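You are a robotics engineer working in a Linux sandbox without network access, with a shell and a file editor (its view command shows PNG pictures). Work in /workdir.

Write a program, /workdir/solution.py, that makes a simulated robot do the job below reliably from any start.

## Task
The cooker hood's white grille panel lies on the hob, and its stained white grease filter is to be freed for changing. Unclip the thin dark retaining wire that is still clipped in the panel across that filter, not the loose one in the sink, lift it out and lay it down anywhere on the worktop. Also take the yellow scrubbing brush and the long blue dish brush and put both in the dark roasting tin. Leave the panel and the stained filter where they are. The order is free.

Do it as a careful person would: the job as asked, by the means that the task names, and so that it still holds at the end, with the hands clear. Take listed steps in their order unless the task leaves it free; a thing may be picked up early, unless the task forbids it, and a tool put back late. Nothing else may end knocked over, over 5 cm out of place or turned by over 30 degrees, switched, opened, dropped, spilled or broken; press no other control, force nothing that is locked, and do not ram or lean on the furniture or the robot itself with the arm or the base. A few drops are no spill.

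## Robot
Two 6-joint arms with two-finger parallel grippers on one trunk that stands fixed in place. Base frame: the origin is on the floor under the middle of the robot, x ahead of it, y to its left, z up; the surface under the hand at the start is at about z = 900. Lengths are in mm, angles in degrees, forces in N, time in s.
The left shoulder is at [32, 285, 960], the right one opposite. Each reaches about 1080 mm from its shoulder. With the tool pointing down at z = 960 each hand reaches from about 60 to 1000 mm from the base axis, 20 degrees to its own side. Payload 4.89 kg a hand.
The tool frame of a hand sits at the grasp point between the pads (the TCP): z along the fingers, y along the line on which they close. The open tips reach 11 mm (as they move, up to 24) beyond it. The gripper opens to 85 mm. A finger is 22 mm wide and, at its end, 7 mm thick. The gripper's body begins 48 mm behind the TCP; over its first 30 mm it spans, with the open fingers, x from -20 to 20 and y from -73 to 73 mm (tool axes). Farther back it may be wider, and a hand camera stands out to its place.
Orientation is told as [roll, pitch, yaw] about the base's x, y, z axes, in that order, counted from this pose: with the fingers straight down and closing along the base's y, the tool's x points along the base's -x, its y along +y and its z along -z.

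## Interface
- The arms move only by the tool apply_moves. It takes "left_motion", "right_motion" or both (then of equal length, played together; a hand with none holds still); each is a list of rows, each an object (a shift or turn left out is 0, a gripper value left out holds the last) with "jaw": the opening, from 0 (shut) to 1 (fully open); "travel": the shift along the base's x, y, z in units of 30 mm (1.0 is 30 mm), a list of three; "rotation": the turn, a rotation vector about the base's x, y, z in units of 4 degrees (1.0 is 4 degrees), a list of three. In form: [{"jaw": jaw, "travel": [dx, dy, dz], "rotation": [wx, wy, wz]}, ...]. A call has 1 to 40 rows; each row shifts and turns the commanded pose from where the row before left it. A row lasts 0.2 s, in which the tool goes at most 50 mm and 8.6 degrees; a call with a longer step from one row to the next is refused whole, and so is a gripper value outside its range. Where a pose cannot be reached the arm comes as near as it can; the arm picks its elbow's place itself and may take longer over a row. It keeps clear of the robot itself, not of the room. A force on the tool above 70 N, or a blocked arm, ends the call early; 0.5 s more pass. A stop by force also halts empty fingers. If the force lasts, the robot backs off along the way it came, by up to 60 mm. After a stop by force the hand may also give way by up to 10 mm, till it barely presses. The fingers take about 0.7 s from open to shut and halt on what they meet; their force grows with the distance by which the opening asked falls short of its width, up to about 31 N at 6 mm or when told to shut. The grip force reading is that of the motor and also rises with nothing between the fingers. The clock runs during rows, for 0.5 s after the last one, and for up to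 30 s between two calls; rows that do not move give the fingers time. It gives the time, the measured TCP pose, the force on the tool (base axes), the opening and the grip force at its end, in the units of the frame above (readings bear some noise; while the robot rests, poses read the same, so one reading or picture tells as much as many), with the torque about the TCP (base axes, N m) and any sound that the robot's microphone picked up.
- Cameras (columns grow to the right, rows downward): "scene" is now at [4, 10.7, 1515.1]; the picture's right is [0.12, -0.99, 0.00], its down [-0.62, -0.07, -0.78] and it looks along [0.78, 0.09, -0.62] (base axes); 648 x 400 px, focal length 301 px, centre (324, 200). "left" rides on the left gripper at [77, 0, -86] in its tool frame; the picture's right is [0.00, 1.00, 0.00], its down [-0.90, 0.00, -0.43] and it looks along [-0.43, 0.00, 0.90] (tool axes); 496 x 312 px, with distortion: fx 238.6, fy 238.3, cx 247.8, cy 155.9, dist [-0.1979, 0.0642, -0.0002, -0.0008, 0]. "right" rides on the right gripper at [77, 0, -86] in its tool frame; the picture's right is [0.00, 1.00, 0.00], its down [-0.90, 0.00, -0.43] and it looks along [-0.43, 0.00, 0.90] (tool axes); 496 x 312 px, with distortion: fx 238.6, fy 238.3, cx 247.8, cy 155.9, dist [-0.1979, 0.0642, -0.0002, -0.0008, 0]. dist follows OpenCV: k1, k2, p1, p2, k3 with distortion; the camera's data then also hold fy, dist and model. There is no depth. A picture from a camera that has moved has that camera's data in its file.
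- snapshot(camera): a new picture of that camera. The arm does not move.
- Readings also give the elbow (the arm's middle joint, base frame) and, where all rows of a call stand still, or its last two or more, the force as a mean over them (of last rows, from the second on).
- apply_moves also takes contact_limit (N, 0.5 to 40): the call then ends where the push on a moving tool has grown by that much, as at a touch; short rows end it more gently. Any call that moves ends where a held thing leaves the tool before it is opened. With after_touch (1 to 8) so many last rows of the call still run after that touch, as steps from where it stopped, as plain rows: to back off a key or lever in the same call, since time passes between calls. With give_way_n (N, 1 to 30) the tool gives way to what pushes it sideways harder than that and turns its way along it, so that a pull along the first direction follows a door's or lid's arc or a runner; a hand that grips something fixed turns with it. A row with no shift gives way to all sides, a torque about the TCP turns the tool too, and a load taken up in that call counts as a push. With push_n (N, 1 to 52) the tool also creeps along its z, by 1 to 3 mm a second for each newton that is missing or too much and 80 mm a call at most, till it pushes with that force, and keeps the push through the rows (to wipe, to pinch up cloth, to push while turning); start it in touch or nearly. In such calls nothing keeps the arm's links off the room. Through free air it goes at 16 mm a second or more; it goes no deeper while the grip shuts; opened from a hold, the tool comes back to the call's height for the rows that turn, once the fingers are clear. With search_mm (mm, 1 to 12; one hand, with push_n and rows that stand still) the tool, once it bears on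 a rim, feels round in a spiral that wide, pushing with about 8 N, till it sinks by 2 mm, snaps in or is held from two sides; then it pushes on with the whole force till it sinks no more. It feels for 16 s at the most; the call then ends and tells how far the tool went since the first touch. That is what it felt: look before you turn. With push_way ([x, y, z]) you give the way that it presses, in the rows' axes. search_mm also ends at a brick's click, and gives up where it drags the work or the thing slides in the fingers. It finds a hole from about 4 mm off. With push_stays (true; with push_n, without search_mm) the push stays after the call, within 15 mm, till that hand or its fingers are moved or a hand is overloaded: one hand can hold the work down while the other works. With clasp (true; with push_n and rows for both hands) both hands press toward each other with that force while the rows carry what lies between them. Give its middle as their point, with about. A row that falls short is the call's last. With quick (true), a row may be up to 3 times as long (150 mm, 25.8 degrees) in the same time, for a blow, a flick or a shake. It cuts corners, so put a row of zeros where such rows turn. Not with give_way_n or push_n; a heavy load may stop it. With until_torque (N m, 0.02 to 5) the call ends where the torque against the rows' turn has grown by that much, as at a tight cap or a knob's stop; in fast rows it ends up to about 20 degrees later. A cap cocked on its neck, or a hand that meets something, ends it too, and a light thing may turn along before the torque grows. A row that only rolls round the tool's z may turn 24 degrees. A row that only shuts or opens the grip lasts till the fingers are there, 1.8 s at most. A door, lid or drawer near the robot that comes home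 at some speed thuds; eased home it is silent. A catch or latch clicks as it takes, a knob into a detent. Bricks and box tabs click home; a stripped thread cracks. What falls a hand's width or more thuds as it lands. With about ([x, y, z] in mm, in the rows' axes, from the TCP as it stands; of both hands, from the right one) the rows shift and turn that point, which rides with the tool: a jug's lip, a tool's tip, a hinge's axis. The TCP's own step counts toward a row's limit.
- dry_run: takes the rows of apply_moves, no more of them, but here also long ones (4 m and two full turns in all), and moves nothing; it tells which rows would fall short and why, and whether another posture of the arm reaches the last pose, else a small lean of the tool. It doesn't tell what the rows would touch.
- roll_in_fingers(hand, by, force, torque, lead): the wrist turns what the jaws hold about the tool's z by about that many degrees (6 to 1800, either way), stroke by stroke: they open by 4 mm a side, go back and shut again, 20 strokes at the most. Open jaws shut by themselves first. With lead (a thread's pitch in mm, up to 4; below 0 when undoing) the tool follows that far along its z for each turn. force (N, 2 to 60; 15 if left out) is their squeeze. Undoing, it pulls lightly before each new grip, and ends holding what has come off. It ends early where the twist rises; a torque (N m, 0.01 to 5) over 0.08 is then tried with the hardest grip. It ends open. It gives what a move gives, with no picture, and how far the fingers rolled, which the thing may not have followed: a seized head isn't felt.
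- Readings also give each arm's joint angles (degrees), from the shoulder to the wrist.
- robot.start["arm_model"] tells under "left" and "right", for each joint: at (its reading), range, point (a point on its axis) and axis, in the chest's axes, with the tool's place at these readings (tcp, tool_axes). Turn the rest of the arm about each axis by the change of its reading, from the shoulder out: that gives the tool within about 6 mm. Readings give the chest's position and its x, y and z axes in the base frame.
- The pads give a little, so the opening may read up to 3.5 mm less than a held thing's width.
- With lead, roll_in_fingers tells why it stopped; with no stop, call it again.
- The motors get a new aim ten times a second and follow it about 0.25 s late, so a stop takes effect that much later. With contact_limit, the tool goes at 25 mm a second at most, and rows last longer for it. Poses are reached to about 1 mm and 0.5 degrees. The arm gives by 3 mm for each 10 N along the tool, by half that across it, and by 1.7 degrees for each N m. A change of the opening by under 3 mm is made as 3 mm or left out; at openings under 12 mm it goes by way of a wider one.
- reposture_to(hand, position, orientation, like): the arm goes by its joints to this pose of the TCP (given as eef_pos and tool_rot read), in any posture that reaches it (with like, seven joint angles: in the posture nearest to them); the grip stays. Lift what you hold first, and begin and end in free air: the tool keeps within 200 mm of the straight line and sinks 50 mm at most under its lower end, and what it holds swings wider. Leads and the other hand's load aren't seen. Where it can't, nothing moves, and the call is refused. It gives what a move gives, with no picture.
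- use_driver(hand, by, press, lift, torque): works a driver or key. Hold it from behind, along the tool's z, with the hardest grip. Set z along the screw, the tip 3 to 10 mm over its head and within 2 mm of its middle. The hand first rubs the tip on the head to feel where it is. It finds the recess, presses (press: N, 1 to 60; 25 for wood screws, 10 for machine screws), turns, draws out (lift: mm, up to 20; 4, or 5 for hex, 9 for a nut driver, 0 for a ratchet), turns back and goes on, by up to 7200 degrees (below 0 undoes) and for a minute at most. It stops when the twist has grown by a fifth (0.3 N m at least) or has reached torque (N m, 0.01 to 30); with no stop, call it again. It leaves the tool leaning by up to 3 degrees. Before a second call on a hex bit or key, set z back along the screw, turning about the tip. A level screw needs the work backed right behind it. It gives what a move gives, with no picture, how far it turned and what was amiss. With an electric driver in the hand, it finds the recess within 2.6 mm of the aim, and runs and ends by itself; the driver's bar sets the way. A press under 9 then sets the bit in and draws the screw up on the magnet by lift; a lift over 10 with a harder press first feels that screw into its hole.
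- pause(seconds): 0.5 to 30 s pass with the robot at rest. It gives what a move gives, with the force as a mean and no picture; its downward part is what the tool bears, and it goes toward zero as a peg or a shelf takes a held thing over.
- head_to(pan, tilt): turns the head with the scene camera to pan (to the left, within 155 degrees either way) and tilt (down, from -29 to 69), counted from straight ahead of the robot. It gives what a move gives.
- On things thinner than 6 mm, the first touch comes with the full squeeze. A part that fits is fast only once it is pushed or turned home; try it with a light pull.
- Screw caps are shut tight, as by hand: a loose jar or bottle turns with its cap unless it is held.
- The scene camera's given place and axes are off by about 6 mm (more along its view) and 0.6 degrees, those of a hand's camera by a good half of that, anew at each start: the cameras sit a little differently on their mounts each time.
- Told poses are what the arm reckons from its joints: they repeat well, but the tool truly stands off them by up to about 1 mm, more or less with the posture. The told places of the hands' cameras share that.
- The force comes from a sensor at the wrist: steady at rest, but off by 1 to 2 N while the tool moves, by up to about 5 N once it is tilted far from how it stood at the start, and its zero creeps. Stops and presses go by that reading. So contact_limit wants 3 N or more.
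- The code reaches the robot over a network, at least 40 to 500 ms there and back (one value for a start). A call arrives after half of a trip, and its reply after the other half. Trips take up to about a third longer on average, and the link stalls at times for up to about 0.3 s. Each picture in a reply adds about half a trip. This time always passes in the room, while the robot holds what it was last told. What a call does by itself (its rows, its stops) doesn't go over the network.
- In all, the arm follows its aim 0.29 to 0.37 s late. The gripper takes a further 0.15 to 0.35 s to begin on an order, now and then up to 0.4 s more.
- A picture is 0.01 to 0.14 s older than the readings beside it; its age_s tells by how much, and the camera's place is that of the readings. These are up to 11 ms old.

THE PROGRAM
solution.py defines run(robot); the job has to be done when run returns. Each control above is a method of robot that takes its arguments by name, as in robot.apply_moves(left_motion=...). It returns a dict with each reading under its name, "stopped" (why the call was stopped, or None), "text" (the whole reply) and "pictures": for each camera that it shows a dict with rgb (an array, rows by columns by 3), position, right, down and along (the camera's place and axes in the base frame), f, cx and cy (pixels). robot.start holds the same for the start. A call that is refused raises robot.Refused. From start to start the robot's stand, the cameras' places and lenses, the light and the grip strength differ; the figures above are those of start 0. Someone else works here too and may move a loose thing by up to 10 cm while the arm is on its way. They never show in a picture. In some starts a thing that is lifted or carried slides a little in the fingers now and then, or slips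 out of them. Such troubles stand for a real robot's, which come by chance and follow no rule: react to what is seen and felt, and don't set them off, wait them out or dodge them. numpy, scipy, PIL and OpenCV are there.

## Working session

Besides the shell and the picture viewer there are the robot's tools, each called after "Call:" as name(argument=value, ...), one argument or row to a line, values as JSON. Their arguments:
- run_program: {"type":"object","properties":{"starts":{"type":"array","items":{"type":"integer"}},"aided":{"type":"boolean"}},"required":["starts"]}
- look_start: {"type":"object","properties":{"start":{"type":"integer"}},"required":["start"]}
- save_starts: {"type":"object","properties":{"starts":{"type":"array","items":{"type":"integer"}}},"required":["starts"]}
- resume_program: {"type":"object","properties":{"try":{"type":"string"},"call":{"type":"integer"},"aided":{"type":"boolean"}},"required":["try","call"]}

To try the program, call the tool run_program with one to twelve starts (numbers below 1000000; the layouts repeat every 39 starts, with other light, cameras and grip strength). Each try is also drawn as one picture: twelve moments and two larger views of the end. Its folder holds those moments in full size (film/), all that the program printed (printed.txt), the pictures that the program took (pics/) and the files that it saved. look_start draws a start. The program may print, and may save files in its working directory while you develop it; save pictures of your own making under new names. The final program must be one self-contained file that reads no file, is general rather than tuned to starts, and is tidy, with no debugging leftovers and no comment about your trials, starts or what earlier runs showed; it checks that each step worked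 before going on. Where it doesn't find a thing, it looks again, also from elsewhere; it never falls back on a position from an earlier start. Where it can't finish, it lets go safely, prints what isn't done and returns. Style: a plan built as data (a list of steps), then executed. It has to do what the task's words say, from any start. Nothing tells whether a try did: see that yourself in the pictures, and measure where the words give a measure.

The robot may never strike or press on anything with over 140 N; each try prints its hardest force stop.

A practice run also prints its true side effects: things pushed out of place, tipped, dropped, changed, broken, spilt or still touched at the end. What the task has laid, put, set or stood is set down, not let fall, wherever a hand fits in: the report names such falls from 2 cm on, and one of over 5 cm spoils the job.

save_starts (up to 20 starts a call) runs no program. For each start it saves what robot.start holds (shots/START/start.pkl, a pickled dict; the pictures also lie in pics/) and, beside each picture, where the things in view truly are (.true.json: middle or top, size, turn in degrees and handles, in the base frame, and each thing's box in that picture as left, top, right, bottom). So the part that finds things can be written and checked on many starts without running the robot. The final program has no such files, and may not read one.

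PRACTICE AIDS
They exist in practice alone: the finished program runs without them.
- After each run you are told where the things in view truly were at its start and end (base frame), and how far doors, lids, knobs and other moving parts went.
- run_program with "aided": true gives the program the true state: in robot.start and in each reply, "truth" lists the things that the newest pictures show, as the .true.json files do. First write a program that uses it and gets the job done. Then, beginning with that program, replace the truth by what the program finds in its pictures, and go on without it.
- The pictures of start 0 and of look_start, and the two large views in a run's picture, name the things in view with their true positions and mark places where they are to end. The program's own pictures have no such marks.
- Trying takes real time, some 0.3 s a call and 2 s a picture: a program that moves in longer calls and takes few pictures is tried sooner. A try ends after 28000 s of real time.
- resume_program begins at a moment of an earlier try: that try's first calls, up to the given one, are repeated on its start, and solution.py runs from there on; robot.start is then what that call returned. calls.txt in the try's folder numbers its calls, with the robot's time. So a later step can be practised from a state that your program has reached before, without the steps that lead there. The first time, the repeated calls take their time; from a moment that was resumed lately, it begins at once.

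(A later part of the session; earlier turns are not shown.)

View /workdir/v/a.png

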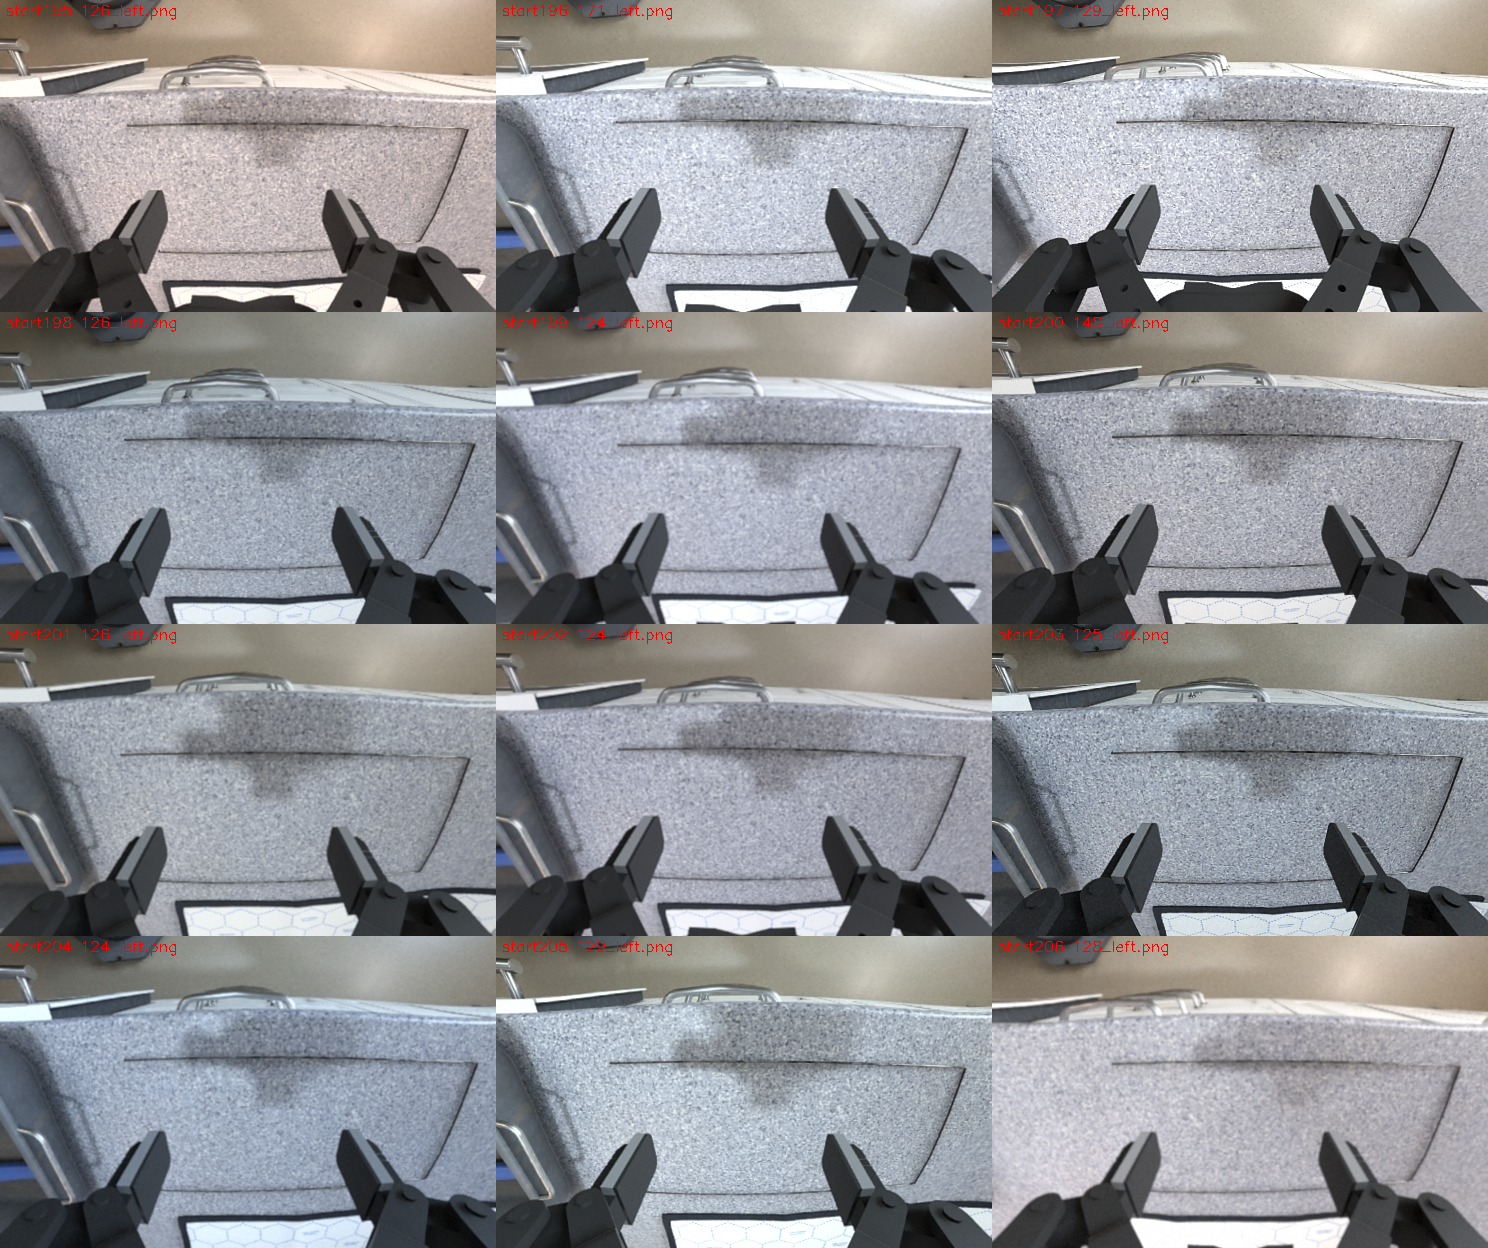

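Call:
run_program(
  starts=[1012,2047,3089,4133,5150,6221,7304,8412,9555,10678,11790,12901],
)

```text
start 1012: the program ran to its end; ended at 268 s after 105 calls; force stops 0; side effects: none; picture: runs/030_start1012/film.png
truly, at the start (base frame, mm): hood grille panel middle [882.0, 0.0, 998.0], turned -90.0 degrees; scrubbing brush middle [837.0, -120.0, 991.0], turned 0.0 degrees; roasting tin middle [505.0, 200.0, 932.0], turned -90.0 degrees; dish brush middle [917.0, -167.0, 990.0], turned -92.0 degrees; front left knob middle [715.0, -262.0, 920.0], turned to 0.0 degrees (shut 0.0, open 170.0)
truly, at the end (base frame, mm): hood grille panel middle [882.0, 0.0, 998.0], turned -90.0 degrees; scrubbing brush middle [463.0, 196.0, 946.0], turned 90.0 degrees; roasting tin middle [505.0, 200.0, 932.0], turned -90.0 degrees; dish brush middle [564.0, 193.0, 924.0], turned -91.0 degrees
truly, parts that move: front left knob turns from 0 (shut) to 170 (open) degrees: 0 at the start, 0 to 0 on the way, 0 at the end; left slide bolt slides from 0 (shut) to 12 (open) mm: 0 at the start, 0 to 0 on the way, -0 at the end; spray trigger turns from 0 (shut) to 20 (open) degrees: -0 at the start, -0 to -0 on the way, -0 at the end; back left knob turns from 0 (shut) to 170 (open) degrees: 0 at the start, 0 to 0 on the way, 0 at the end; back right knob turns from 0 (shut) to 170 (open) degrees: 0 at the start, 0 to 0 on the way, 0 at the end; front right knob turns from 0 (shut) to 170 (open) degrees: 0 at the start, 0 to 0 on the way, 0 at the end; oven mode dial turns from 0 (shut) to 270 (open) degrees: 0 at the start, 0 to 0 on the way, 0 at the end; top drawer unit drawer slides from 0 (shut) to 475 (open) mm: 0 at the start, 0 to 0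 on the way, 0 at the end
Done.

start 2047: the program ran to its end; ended at 239 s after 105 calls; force stops 0; side effects: none; picture: runs/030_start2047/film.png
truly, at the start (base frame, mm): hood grille panel middle [932.0, 0.0, 998.0], turned -90.0 degrees; scrubbing brush middle [887.0, -120.0, 991.0], turned 0.0 degrees; roasting tin middle [555.0, 200.0, 932.0], turned -90.0 degrees; dish brush middle [967.0, -167.0, 990.0], turned -92.0 degrees; oven temperature dial middle [397.0, -198.0, 806.0], turned to 0.0 degrees (shut 0.0, open 260.0)
truly, at the end (base frame, mm): hood grille panel middle [932.0, 0.0, 998.0], turned -90.0 degrees; scrubbing brush middle [510.0, 195.0, 946.0], turned 90.0 degrees; roasting tin middle [555.0, 200.0, 932.0], turned -90.0 degrees; dish brush middle [615.0, 191.0, 924.0], turned -94.0 degrees
truly, parts that move: oven temperature dial turns from 0 (shut) to 260 (open) degrees: 0 at the start, 0 to 0 on the way, 0 at the end; oven mode dial turns from 0 (shut) to 270 (open) degrees: 0 at the start, 0 to 0 on the way, 0 at the end; front left knob turns from 0 (shut) to 170 (open) degrees: 0 at the start, 0 to 0 on the way, 0 at the end; left slide bolt slides from 0 (shut) to 12 (open) mm: 0 at the start, 0 to 0 on the way, 0 at the end; spray trigger turns from 0 (shut) to 20 (open) degrees: -0 at the start, -0 to -0 on the way, -0 at the end; back left knob turns from 0 (shut) to 170 (open) degrees: 0 at the start, 0 to 0 on the way, 0 at the end; front right knob turns from 0 (shut) to 170 (open) degrees: 0 at the start, 0 to 0 on the way, 0 at the end; back right knob turns from 0 (shut) to 170 (open) degrees: 0 at the start, 0 to 0 on the way, 0 at the end
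Done.

start 3089: the program ran to its end; ended at 224 s after 103 calls; force stops 0; side effects: none; picture: runs/030_start3089/film.png
truly, at the start (base frame, mm): hood grille panel middle [882.0, 0.0, 998.0], turned -90.0 degrees; scrubbing brush middle [837.0, -120.0, 991.0], turned 0.0 degrees; roasting tin middle [505.0, 200.0, 932.0], turned -90.0 degrees; dish brush middle [917.0, -167.0, 990.0], turned -92.0 degrees; oven mode dial middle [347.0, 142.0, 806.0], turned to 0.0 degrees (shut 0.0, open 270.0)
truly, at the end (base frame, mm): hood grille panel middle [882.0, 0.0, 998.0], turned -90.0 degrees; scrubbing brush middle [459.0, 201.0, 946.0], turned 90.0 degrees; roasting tin middle [505.0, 200.0, 932.0], turned -90.0 degrees; dish brush middle [558.0, 196.0, 924.0], turned -90.0 degrees
truly, parts that move: oven mode dial turns from 0 (shut) to 270 (open) degrees: 0 at the start, 0 to 0 on the way, 0 at the end; front left knob turns from 0 (shut) to 170 (open) degrees: 0 at the start, 0 to 0 on the way, 0 at the end; left slide bolt slides from 0 (shut) to 12 (open) mm: 0 at the start, 0 to 0 on the way, 0 at the end; spray trigger turns from 0 (shut) to 20 (open) degrees: -0 at the start, -0 to -0 on the way, -0 at the end; back left knob turns from 0 (shut) to 170 (open) degrees: 0 at the start, 0 to 0 on the way, 0 at the end; back right knob turns from 0 (shut) to 170 (open) degrees: 0 at the start, 0 to 0 on the way, 0 at the end; front right knob turns from 0 (shut) to 170 (open) degrees: 0 at the start, 0 to 0 on the way, 0 at the end; top drawer unit drawer slides from 0 (shut) to 475 (open) mm: 0 at the start, 0 to 0 on the way, 0 at the end
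Done.

start 4133: the program ran to its end; ended at 236 s after 103 calls; force stops 0; side effects: none; picture: runs/030_start4133/film.png
truly, at the start (base frame, mm): hood grille panel middle [882.0, 0.0, 998.0], turned -90.0 degrees; scrubbing brush middle [837.0, -120.0, 991.0], turned 0.0 degrees; roasting tin middle [505.0, 200.0, 932.0], turned -90.0 degrees; dish brush middle [917.0, -167.0, 990.0], turned -92.0 degrees; front left knob middle [715.0, -262.0, 920.0], turned to 0.0 degrees (shut 0.0, open 170.0); front right knob middle [793.0, -262.0, 920.0], turned to 0.0 degrees (shut 0.0, open 170.0); oven temperature dial middle [347.0, -198.0, 806.0], turned to 0.0 degrees (shut 0.0, open 260.0); oven mode dial middle [347.0, 142.0, 806.0], turned to 0.0 degrees (shut 0.0, open 270.0)
truly, at the end (base frame, mm): hood grille panel middle [882.0, 0.0, 998.0], turned -90.0 degrees; scrubbing brush middle [455.0, 202.0, 946.0], turned 90.0 degrees; roasting tin middle [505.0, 200.0, 932.0], turned -90.0 degrees; dish brush middle [557.0, 199.0, 924.0], turned -90.0 degrees
truly, parts that move: front left knob turns from 0 (shut) to 170 (open) degrees: 0 at the start, 0 to 0 on the way, 0 at the end; front right knob turns from 0 (shut) to 170 (open) degrees: 0 at the start, 0 to 0 on the way, 0 at the end; oven temperature dial turns from 0 (shut) to 260 (open) degrees: 0 at the start, 0 to 0 on the way, 0 at the end; oven mode dial turns from 0 (shut) to 270 (open) degrees: 0 at the start, 0 to 0 on the way, 0 at the end; spray trigger turns from 0 (shut) to 20 (open) degrees: -0 at the start, -0 to -0 on the way, -0 at the end; left slide bolt slides from 0 (shut) to 12 (open) mm: 0 at the start, 0 to 0 on the way, 0 at the end;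 back left knob turns from 0 (shut) to 170 (open) degrees: 0 at the start, 0 to 0 on the way, 0 at the end; back right knob turns from 0 (shut) to 170 (open) degrees: 0 at the start, 0 to 0 on the way, 0 at the end
Done.

start 5150: the program ran to its end; ended at 360 s after 142 calls; force stops 0; side effects: none; picture: runs/030_start5150/film.png
truly, at the start (base frame, mm): hood grille panel middle [882.0, 0.0, 998.0], turned -90.0 degrees; scrubbing brush middle [837.0, -120.0, 991.0], turned 0.0 degrees; roasting tin middle [505.0, 200.0, 932.0], turned -90.0 degrees; dish brush middle [917.0, -167.0, 990.0], turned -92.0 degrees; oven mode dial middle [347.0, 142.0, 806.0], turned to 0.0 degrees (shut 0.0, open 270.0)
truly, at the end (base frame, mm): hood grille panel middle [883.0, 1.0, 998.0], turned -90.0 degrees; scrubbing brush middle [459.0, 198.0, 946.0], turned 90.0 degrees; roasting tin middle [505.0, 200.0, 932.0], turned -90.0 degrees; dish brush middle [555.0, 192.0, 917.0], turned -82.0 degrees
truly, parts that move: oven mode dial turns from 0 (shut) to 270 (open) degrees: 0 at the start, 0 to 0 on the way, 0 at the end; left slide bolt slides from 0 (shut) to 12 (open) mm: 0 at the start, 0 to 0 on the way, 0 at the end; spray trigger turns from 0 (shut) to 20 (open) degrees: -0 at the start, -0 to -0 on the way, -0 at the end; back left knob turns from 0 (shut) to 170 (open) degrees: 0 at the start, 0 to 0 on the way, 0 at the end; back right knob turns from 0 (shut) to 170 (open) degrees: 0 at the start, 0 to 0 on the way, 0 at the end; front right knob turns from 0 (shut) to 170 (open) degrees: 0 at the start, 0 to 0 on the way, 0 at the end; front left knob turns from 0 (shut) to 170 (open) degrees: 0 at the start, 0 to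 0 on the way, 0 at the end; right slide bolt slides from 0 (shut) to 12 (open) mm: 0 at the start, 0 to 0 on the way, 0 at the end
put the dish brush in the tin: it slipped out of the fingers
Done.

start 6221: the program ran to its end; ended at 228 s after 106 calls; force stops 0; side effects: none; picture: runs/030_start6221/film.png
truly, at the start (base frame, mm): hood grille panel middle [882.0, 0.0, 998.0], turned -90.0 degrees; scrubbing brush middle [837.0, -120.0, 991.0], turned 0.0 degrees; roasting tin middle [505.0, 200.0, 932.0], turned -90.0 degrees; dish brush middle [917.0, -167.0, 990.0], turned -92.0 degrees; front left knob middle [715.0, -262.0, 920.0], turned to 0.0 degrees (shut 0.0, open 170.0); oven temperature dial middle [347.0, -198.0, 806.0], turned to 0.0 degrees (shut 0.0, open 260.0)
truly, at the end (base frame, mm): hood grille panel middle [883.0, 1.0, 998.0], turned -90.0 degrees; scrubbing brush middle [461.0, 199.0, 946.0], turned -90.0 degrees; roasting tin middle [505.0, 200.0, 932.0], turned -90.0 degrees; dish brush middle [593.0, 196.0, 916.0], turned -89.0 degrees
truly, parts that move: front left knob turns from 0 (shut) to 170 (open) degrees: 0 at the start, 0 to 0 on the way, 0 at the end; oven temperature dial turns from 0 (shut) to 260 (open) degrees: 0 at the start, 0 to 0 on the way, 0 at the end; oven mode dial turns from 0 (shut) to 270 (open) degrees: 0 at the start, 0 to 0 on the way, 0 at the end; left slide bolt slides from 0 (shut) to 12 (open) mm: 0 at the start, 0 to 0 on the way, 0 at the end; spray trigger turns from 0 (shut) to 20 (open) degrees: -0 at the start, -0 to -0 on the way, -0 at the end; back left knob turns from 0 (shut) to 170 (open) degrees: 0 at the start, 0 to 0 on the way, 0 at the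 end; back right knob turns from 0 (shut) to 170 (open) degrees: 0 at the start, 0 to 0 on the way, 0 at the end; front right knob turns from 0 (shut) to 170 (open) degrees: 0 at the start, 0 to 0 on the way, 0 at the end
Done.

start 7304: the program ran to its end; ended at 241 s after 103 calls; force stops 0; side effects: none; picture: runs/030_start7304/film.png
truly, at the start (base frame, mm): hood grille panel middle [882.0, 0.0, 998.0], turned -90.0 degrees; scrubbing brush middle [837.0, -120.0, 991.0], turned 0.0 degrees; roasting tin middle [505.0, 200.0, 932.0], turned -90.0 degrees; dish brush middle [917.0, -167.0, 990.0], turned -92.0 degrees; oven temperature dial middle [347.0, -198.0, 806.0], turned to 0.0 degrees (shut 0.0, open 260.0)
truly, at the end (base frame, mm): hood grille panel middle [882.0, 0.0, 998.0], turned -90.0 degrees; scrubbing brush middle [458.0, 194.0, 946.0], turned 90.0 degrees; roasting tin middle [505.0, 200.0, 932.0], turned -90.0 degrees; dish brush middle [560.0, 192.0, 924.0], turned -91.0 degrees
truly, parts that move: oven temperature dial turns from 0 (shut) to 260 (open) degrees: 0 at the start, 0 to 0 on the way, 0 at the end; oven mode dial turns from 0 (shut) to 270 (open) degrees: 0 at the start, 0 to 0 on the way, 0 at the end; left slide bolt slides from 0 (shut) to 12 (open) mm: 0 at the start, 0 to 0 on the way, -0 at the end; spray trigger turns from 0 (shut) to 20 (open) degrees: -0 at the start, -0 to -0 on the way, -0 at the end; back left knob turns from 0 (shut) to 170 (open) degrees: 0 at the start, 0 to 0 on the way, 0 at the end; back right knob turns from 0 (shut) to 170 (open) degrees: 0 at the start, 0 to 0 on the way, 0 at the end; front right knob turns from 0 (shut) to 170 (open) degrees: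 0 at the start, 0 to 0 on the way, 0 at the end; front left knob turns from 0 (shut) to 170 (open) degrees: 0 at the start, 0 to 0 on the way, 0 at the end
Done.

start 8412: the program ran to its end; ended at 246 s after 104 calls; force stops 0; side effects: none; picture: runs/030_start8412/film.png
truly, at the start (base frame, mm): hood grille panel middle [932.0, 0.0, 998.0], turned -90.0 degrees; scrubbing brush middle [887.0, -120.0, 991.0], turned 0.0 degrees; roasting tin middle [555.0, 200.0, 932.0], turned -90.0 degrees; dish brush middle [967.0, -167.0, 990.0], turned -92.0 degrees; oven mode dial middle [397.0, 142.0, 806.0], turned to 0.0 degrees (shut 0.0, open 270.0); oven temperature dial middle [397.0, -198.0, 806.0], turned to 0.0 degrees (shut 0.0, open 260.0)
truly, at the end (base frame, mm): hood grille panel middle [932.0, 0.0, 998.0], turned -90.0 degrees; scrubbing brush middle [509.0, 199.0, 946.0], turned 90.0 degrees; roasting tin middle [555.0, 200.0, 932.0], turned -90.0 degrees; dish brush middle [611.0, 193.0, 924.0], turned -92.0 degrees
truly, parts that move: oven mode dial turns from 0 (shut) to 270 (open) degrees: 0 at the start, 0 to 0 on the way, 0 at the end; oven temperature dial turns from 0 (shut) to 260 (open) degrees: 0 at the start, 0 to 0 on the way, 0 at the end; front left knob turns from 0 (shut) to 170 (open) degrees: 0 at the start, 0 to 0 on the way, 0 at the end; left slide bolt slides from 0 (shut) to 12 (open) mm: 0 at the start, 0 to 0 on the way, -0 at the end; spray trigger turns from 0 (shut) to 20 (open) degrees: -0 at the start, -0 to -0 on the way, -0 at the end; back left knob turns from 0 (shut) to 170 (open) degrees: 0 at the start, 0 to 0 on the way, 0 at the end; front right knob turns from 0 (shut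) to 170 (open) degrees: 0 at the start, 0 to 0 on the way, 0 at the end; top drawer unit drawer slides from 0 (shut) to 475 (open) mm: 0 at the start, 0 to 0 on the way, 0 at the end
Done.

start 9555: the program ran to its end; ended at 262 s after 123 calls; force stops 0; side effects: none; picture: runs/030_start9555/film.png
truly, at the start (base frame, mm): hood grille panel middle [882.0, -50.0, 998.0], turned -90.0 degrees; scrubbing brush middle [837.0, -170.0, 991.0], turned 0.0 degrees; roasting tin middle [505.0, 150.0, 932.0], turned -90.0 degrees; dish brush middle [917.0, -217.0, 990.0], turned -92.0 degrees; oven mode dial middle [347.0, 92.0, 806.0], turned to 0.0 degrees (shut 0.0, open 270.0)
truly, at the end (base frame, mm): hood grille panel middle [882.0, -49.0, 998.0], turned -90.0 degrees; scrubbing brush middle [457.0, 147.0, 946.0], turned 90.0 degrees; roasting tin middle [505.0, 150.0, 932.0], turned -90.0 degrees; dish brush middle [560.0, 140.0, 924.0], turned -91.0 degrees
truly, parts that move: oven mode dial turns from 0 (shut) to 270 (open) degrees: 0 at the start, 0 to 0 on the way, 0 at the end; front left knob turns from 0 (shut) to 170 (open) degrees: 0 at the start, 0 to 0 on the way, 0 at the end; left slide bolt slides from 0 (shut) to 12 (open) mm: 0 at the start, 0 to 0 on the way, 0 at the end; spray trigger turns from 0 (shut) to 20 (open) degrees: -0 at the start, -0 to -0 on the way, -0 at the end; back left knob turns from 0 (shut) to 170 (open) degrees: 0 at the start, 0 to 0 on the way, 0 at the end; back right knob turns from 0 (shut) to 170 (open) degrees: 0 at the start, 0 to 0 on the way, 0 at the end; front right knob turns from 0 (shut) to 170 (open) degrees: 0 at the start, 0 to 0 on the way, 0 at the end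; top drawer unit drawer slides from 0 (shut) to 475 (open) mm: 0 at the start, 0 to 0 on the way, 0 at the end
put the scrubbing brush in the tin: it slipped out of the fingers
Done.

start 10678: the program ran to its end; ended at 234 s after 103 calls; force stops 0; side effects: none; picture: runs/030_start10678/film.png
truly, at the start (base frame, mm): hood grille panel middle [932.0, 0.0, 998.0], turned -90.0 degrees; scrubbing brush middle [887.0, -120.0, 991.0], turned 0.0 degrees; roasting tin middle [555.0, 200.0, 932.0], turned -90.0 degrees; dish brush middle [967.0, -167.0, 990.0], turned -92.0 degrees
truly, at the end (base frame, mm): hood grille panel middle [932.0, 1.0, 998.0], turned -90.0 degrees; scrubbing brush middle [510.0, 195.0, 946.0], turned -90.0 degrees; roasting tin middle [555.0, 200.0, 932.0], turned -90.0 degrees; dish brush middle [611.0, 196.0, 924.0], turned -92.0 degrees
truly, parts that move: oven mode dial turns from 0 (shut) to 270 (open) degrees: 0 at the start, 0 to 0 on the way, 0 at the end; front left knob turns from 0 (shut) to 170 (open) degrees: 0 at the start, 0 to 0 on the way, 0 at the end; left slide bolt slides from 0 (shut) to 12 (open) mm: 0 at the start, 0 to 0 on the way, 0 at the end; spray trigger turns from 0 (shut) to 20 (open) degrees: -0 at the start, -0 to -0 on the way, -0 at the end; back left knob turns from 0 (shut) to 170 (open) degrees: 0 at the start, 0 to 0 on the way, 0 at the end; front right knob turns from 0 (shut) to 170 (open) degrees: 0 at the start, 0 to 0 on the way, 0 at the end; top drawer unit drawer slides from 0 (shut) to 475 (open) mm: 0 at the start, 0 to 0 on the way, 0 at the end; right slide bolt slides from 0 (shut) to 12 (open) mm: 0 at the start, 0 to 0 on the way, 0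 at the end
Done.

start 11790: the program ran to its end; ended at 220 s after 103 calls; force stops 0; side effects: none; picture: runs/030_start11790/film.png
truly, at the start (base frame, mm): hood grille panel middle [882.0, -50.0, 998.0], turned -90.0 degrees; scrubbing brush middle [837.0, -170.0, 991.0], turned 0.0 degrees; roasting tin middle [505.0, 150.0, 932.0], turned -90.0 degrees; dish brush middle [917.0, -217.0, 990.0], turned -92.0 degrees; front left knob middle [715.0, -312.0, 920.0], turned to 0.0 degrees (shut 0.0, open 170.0); oven mode dial middle [347.0, 92.0, 806.0], turned to 0.0 degrees (shut 0.0, open 270.0); oven temperature dial middle [347.0, -248.0, 806.0], turned to 0.0 degrees (shut 0.0, open 260.0)
truly, at the end (base frame, mm): hood grille panel middle [882.0, -50.0, 998.0], turned -90.0 degrees; scrubbing brush middle [462.0, 147.0, 946.0], turned 90.0 degrees; roasting tin middle [505.0, 150.0, 932.0], turned -90.0 degrees; dish brush middle [561.0, 143.0, 924.0], turned -90.0 degrees
truly, parts that move: front left knob turns from 0 (shut) to 170 (open) degrees: 0 at the start, 0 to 0 on the way, 0 at the end; oven mode dial turns from 0 (shut) to 270 (open) degrees: 0 at the start, 0 to 0 on the way, 0 at the end; oven temperature dial turns from 0 (shut) to 260 (open) degrees: 0 at the start, 0 to 0 on the way, 0 at the end; spray trigger turns from 0 (shut) to 20 (open) degrees: -0 at the start, -0 to -0 on the way, -0 at the end; left slide bolt slides from 0 (shut) to 12 (open) mm: 0 at the start, 0 to 0 on the way, 0 at the end; back left knob turns from 0 (shut) to 170 (open) degrees: 0 at the start, 0 to 0 on the way, 0 at the end; back right knob turns from 0 (shut) to 170 (open) degrees: 0 at the start, 0 to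 0 on the way, 0 at the end; front right knob turns from 0 (shut) to 170 (open) degrees: 0 at the start, 0 to 0 on the way, 0 at the end
Done.

start 12901: the program ran to its end; ended at 229 s after 106 calls; force stops 0; side effects: none; picture: runs/030_start12901/film.png
truly, at the start (base frame, mm): hood grille panel middle [932.0, 0.0, 998.0], turned -90.0 degrees; scrubbing brush middle [887.0, -120.0, 991.0], turned 0.0 degrees; roasting tin middle [555.0, 200.0, 932.0], turned -90.0 degrees; dish brush middle [967.0, -167.0, 990.0], turned -92.0 degrees; oven temperature dial middle [397.0, -198.0, 806.0], turned to 0.0 degrees (shut 0.0, open 260.0)
truly, at the end (base frame, mm): hood grille panel middle [932.0, -1.0, 998.0], turned -90.0 degrees; scrubbing brush middle [509.0, 198.0, 946.0], turned 90.0 degrees; roasting tin middle [555.0, 200.0, 932.0], turned -90.0 degrees; dish brush middle [609.0, 194.0, 924.0], turned -93.0 degrees
truly, parts that move: oven temperature dial turns from 0 (shut) to 260 (open) degrees: 0 at the start, 0 to 0 on the way, 0 at the end; oven mode dial turns from 0 (shut) to 270 (open) degrees: 0 at the start, 0 to 0 on the way, 0 at the end; front left knob turns from 0 (shut) to 170 (open) degrees: 0 at the start, 0 to 0 on the way, 0 at the end; left slide bolt slides from 0 (shut) to 12 (open) mm: 0 at the start, 0 to 0 on the way, 0 at the end; spray trigger turns from 0 (shut) to 20 (open) degrees: -0 at the start, -0 to -0 on the way, -0 at the end; back left knob turns from 0 (shut) to 170 (open) degrees: 0 at the start, 0 to 0 on the way, 0 at the end; front right knob turns from 0 (shut) to 170 (open) degrees: 0 at the start, 0 to 0 on the way, 0 at the end; top drawer unit drawer slides from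 0 (shut) to 475 (open) mm: 0 at the start, 0 to 0 on the way, 0 at the end
Done.
```

```bash
cd /workdir && files=$(for d in runs/030_start*; do ls $d/pics/*_left.png | sort | tail -1; done) && python3 - <<'E' $files
import sys,cv2,numpy as np
ims=[]
for f in sys.argv[1:]:
    im=cv2.imread(f)
    cv2.putText(im,f.split('/')[1][4:]+' '+f.split('/')[-1],(5,15),0,0.5,(0,0,255),1); ims.append(im)
H,W=ims[0].shape[:2]
o=np.zeros((4*H,3*W,3),np.uint8)
for n,i in enumerate(ims): o[n//3*H:(n//3+1)*H,n%3*W:(n%3+1)*W]=i
cv2.imwrite('v/a.png',o)
E
```

```text
(no output)
```

View /workdir/v/a.png

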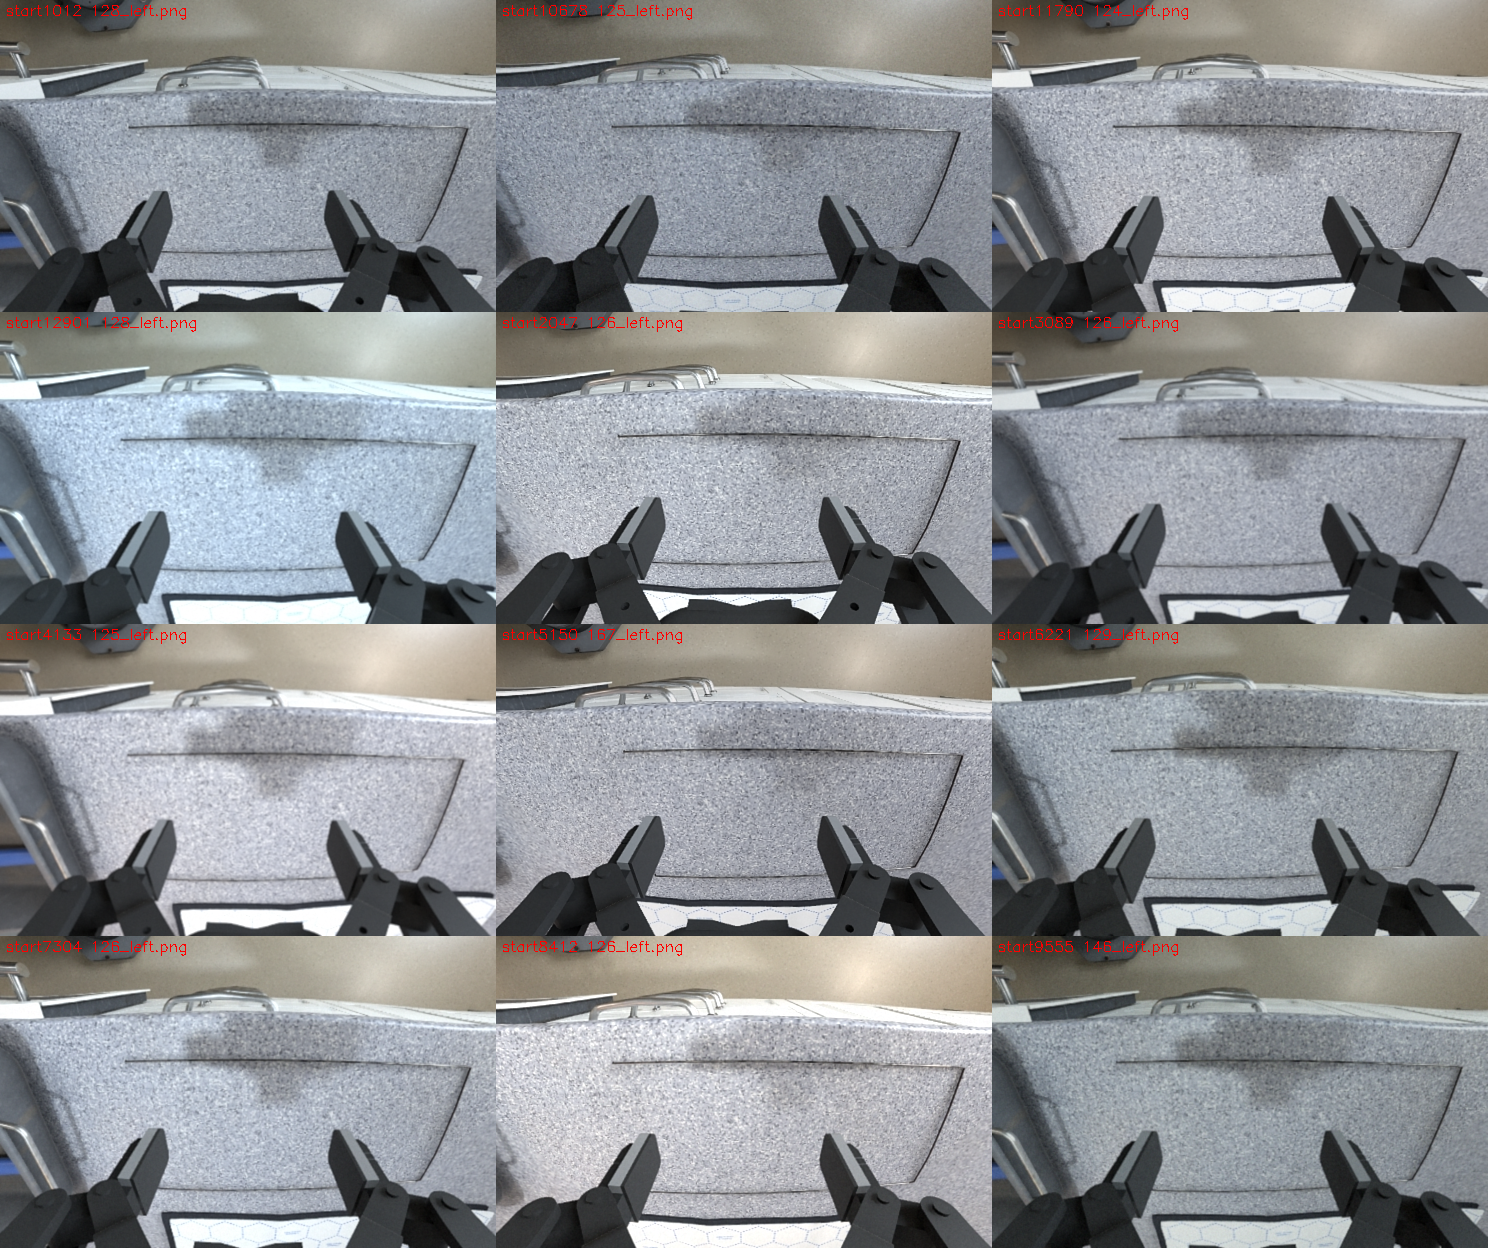

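View /workdir/runs/030_start5150/film.png

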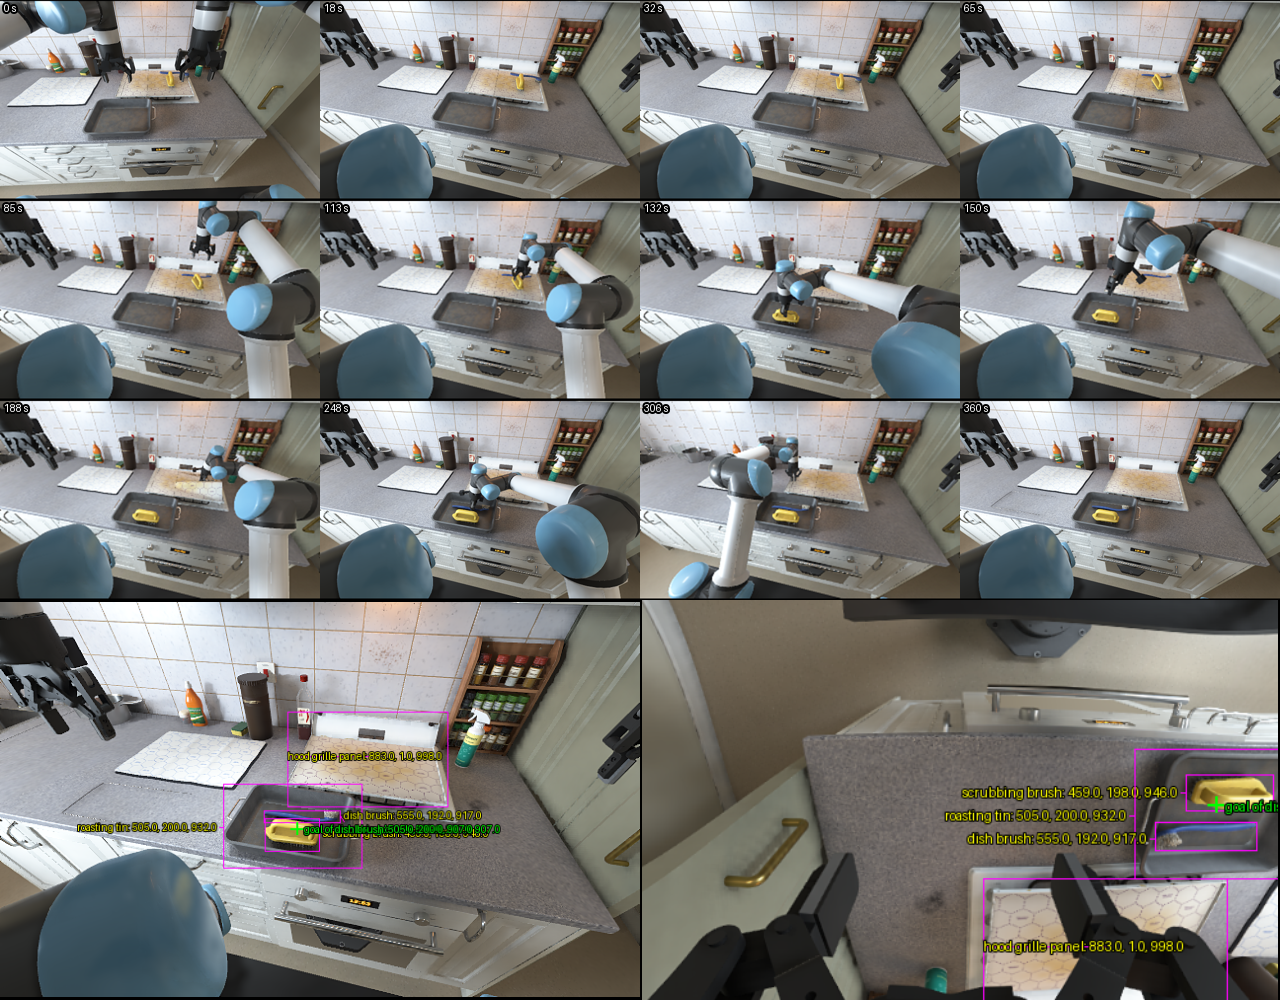

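View /workdir/runs/030_start6221/film.png

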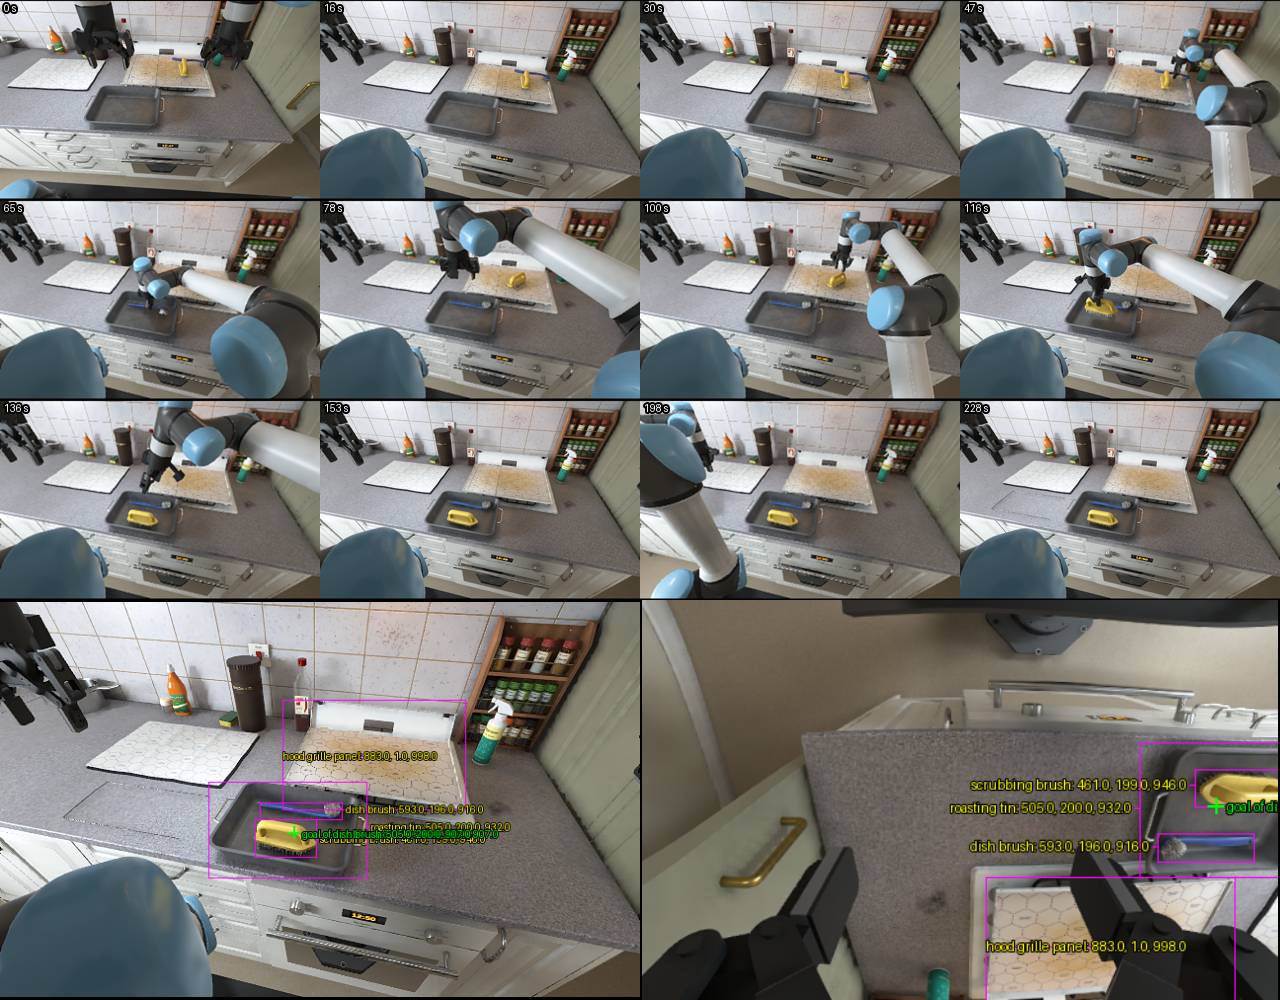

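```bash
cd /workdir && ls runs/030_start6221/pics/*.png | xargs -n1 basename | head -60 | tr '\n' ' '; echo; head -50 runs/030_start6221/calls.txt | cut -c1-220
```

```text
000_left.png 000_right.png 000_scene.png 005_scene.png 007_right.png 010_scene.png 011_scene.png 013_right.png 016_right.png 019_scene.png 021_right.png 024_right.png 026_right.png 031_right.png 033_scene.png 037_scene.png 040_scene.png 045_scene.png 047_right.png 050_right.png 053_scene.png 055_right.png 058_right.png 060_right.png 065_right.png 067_scene.png 070_scene.png 072_scene.png 077_scene.png 079_right.png 082_right.png 084_scene.png 086_right.png 088_right.png 091_scene.png 093_left.png 095_left.png 098_left.png 101_left.png 123_scene.png 125_left.png 127_left.png 129_left.png 
1 2.8 s apply_moves
2 5.5 s apply_moves
3 6.7 s head_to
4 6.8 s snapshot
5 11.5 s apply_moves
6 11.6 s snapshot
7 15.6 s apply_moves
8 15.7 s snapshot
9 16.2 s snapshot
10 21.1 s apply_moves
11 21.2 s snapshot
12 24.9 s apply_moves
13 25.0 s snapshot
14 29.4 s apply_moves
15 29.6 s snapshot
16 33.9 s apply_moves
17 34.0 s snapshot
18 37.0 s apply_moves
19 37.0 s snapshot
20 40.9 s apply_moves
21 40.9 s snapshot
22 42.1 s apply_moves
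23 47.4 s apply_moves
24 47.5 s snapshot
25 49.1 s apply_moves
26 49.2 s snapshot
27 58.3 s apply_moves
28 59.6 s apply_moves
29 59.7 s snapshot
30 64.8 s apply_moves
31 64.9 s snapshot
32 66.8 s apply_moves
33 68.3 s apply_moves
34 73.3 s apply_moves
35 73.4 s snapshot
36 78.3 s apply_moves
37 78.4 s snapshot
38 82.1 s apply_moves
39 82.2 s snapshot
40 86.7 s apply_moves
41 86.7 s snapshot
42 90.9 s apply_moves
43 91.0 s snapshot
44 93.8 s apply_moves
45 93.9 s snapshot
46 98.3 s apply_moves
47 98.4 s snapshot
48 99.7 s apply_moves
49 105.0 s apply_moves
50 105.1 s snapshot
```

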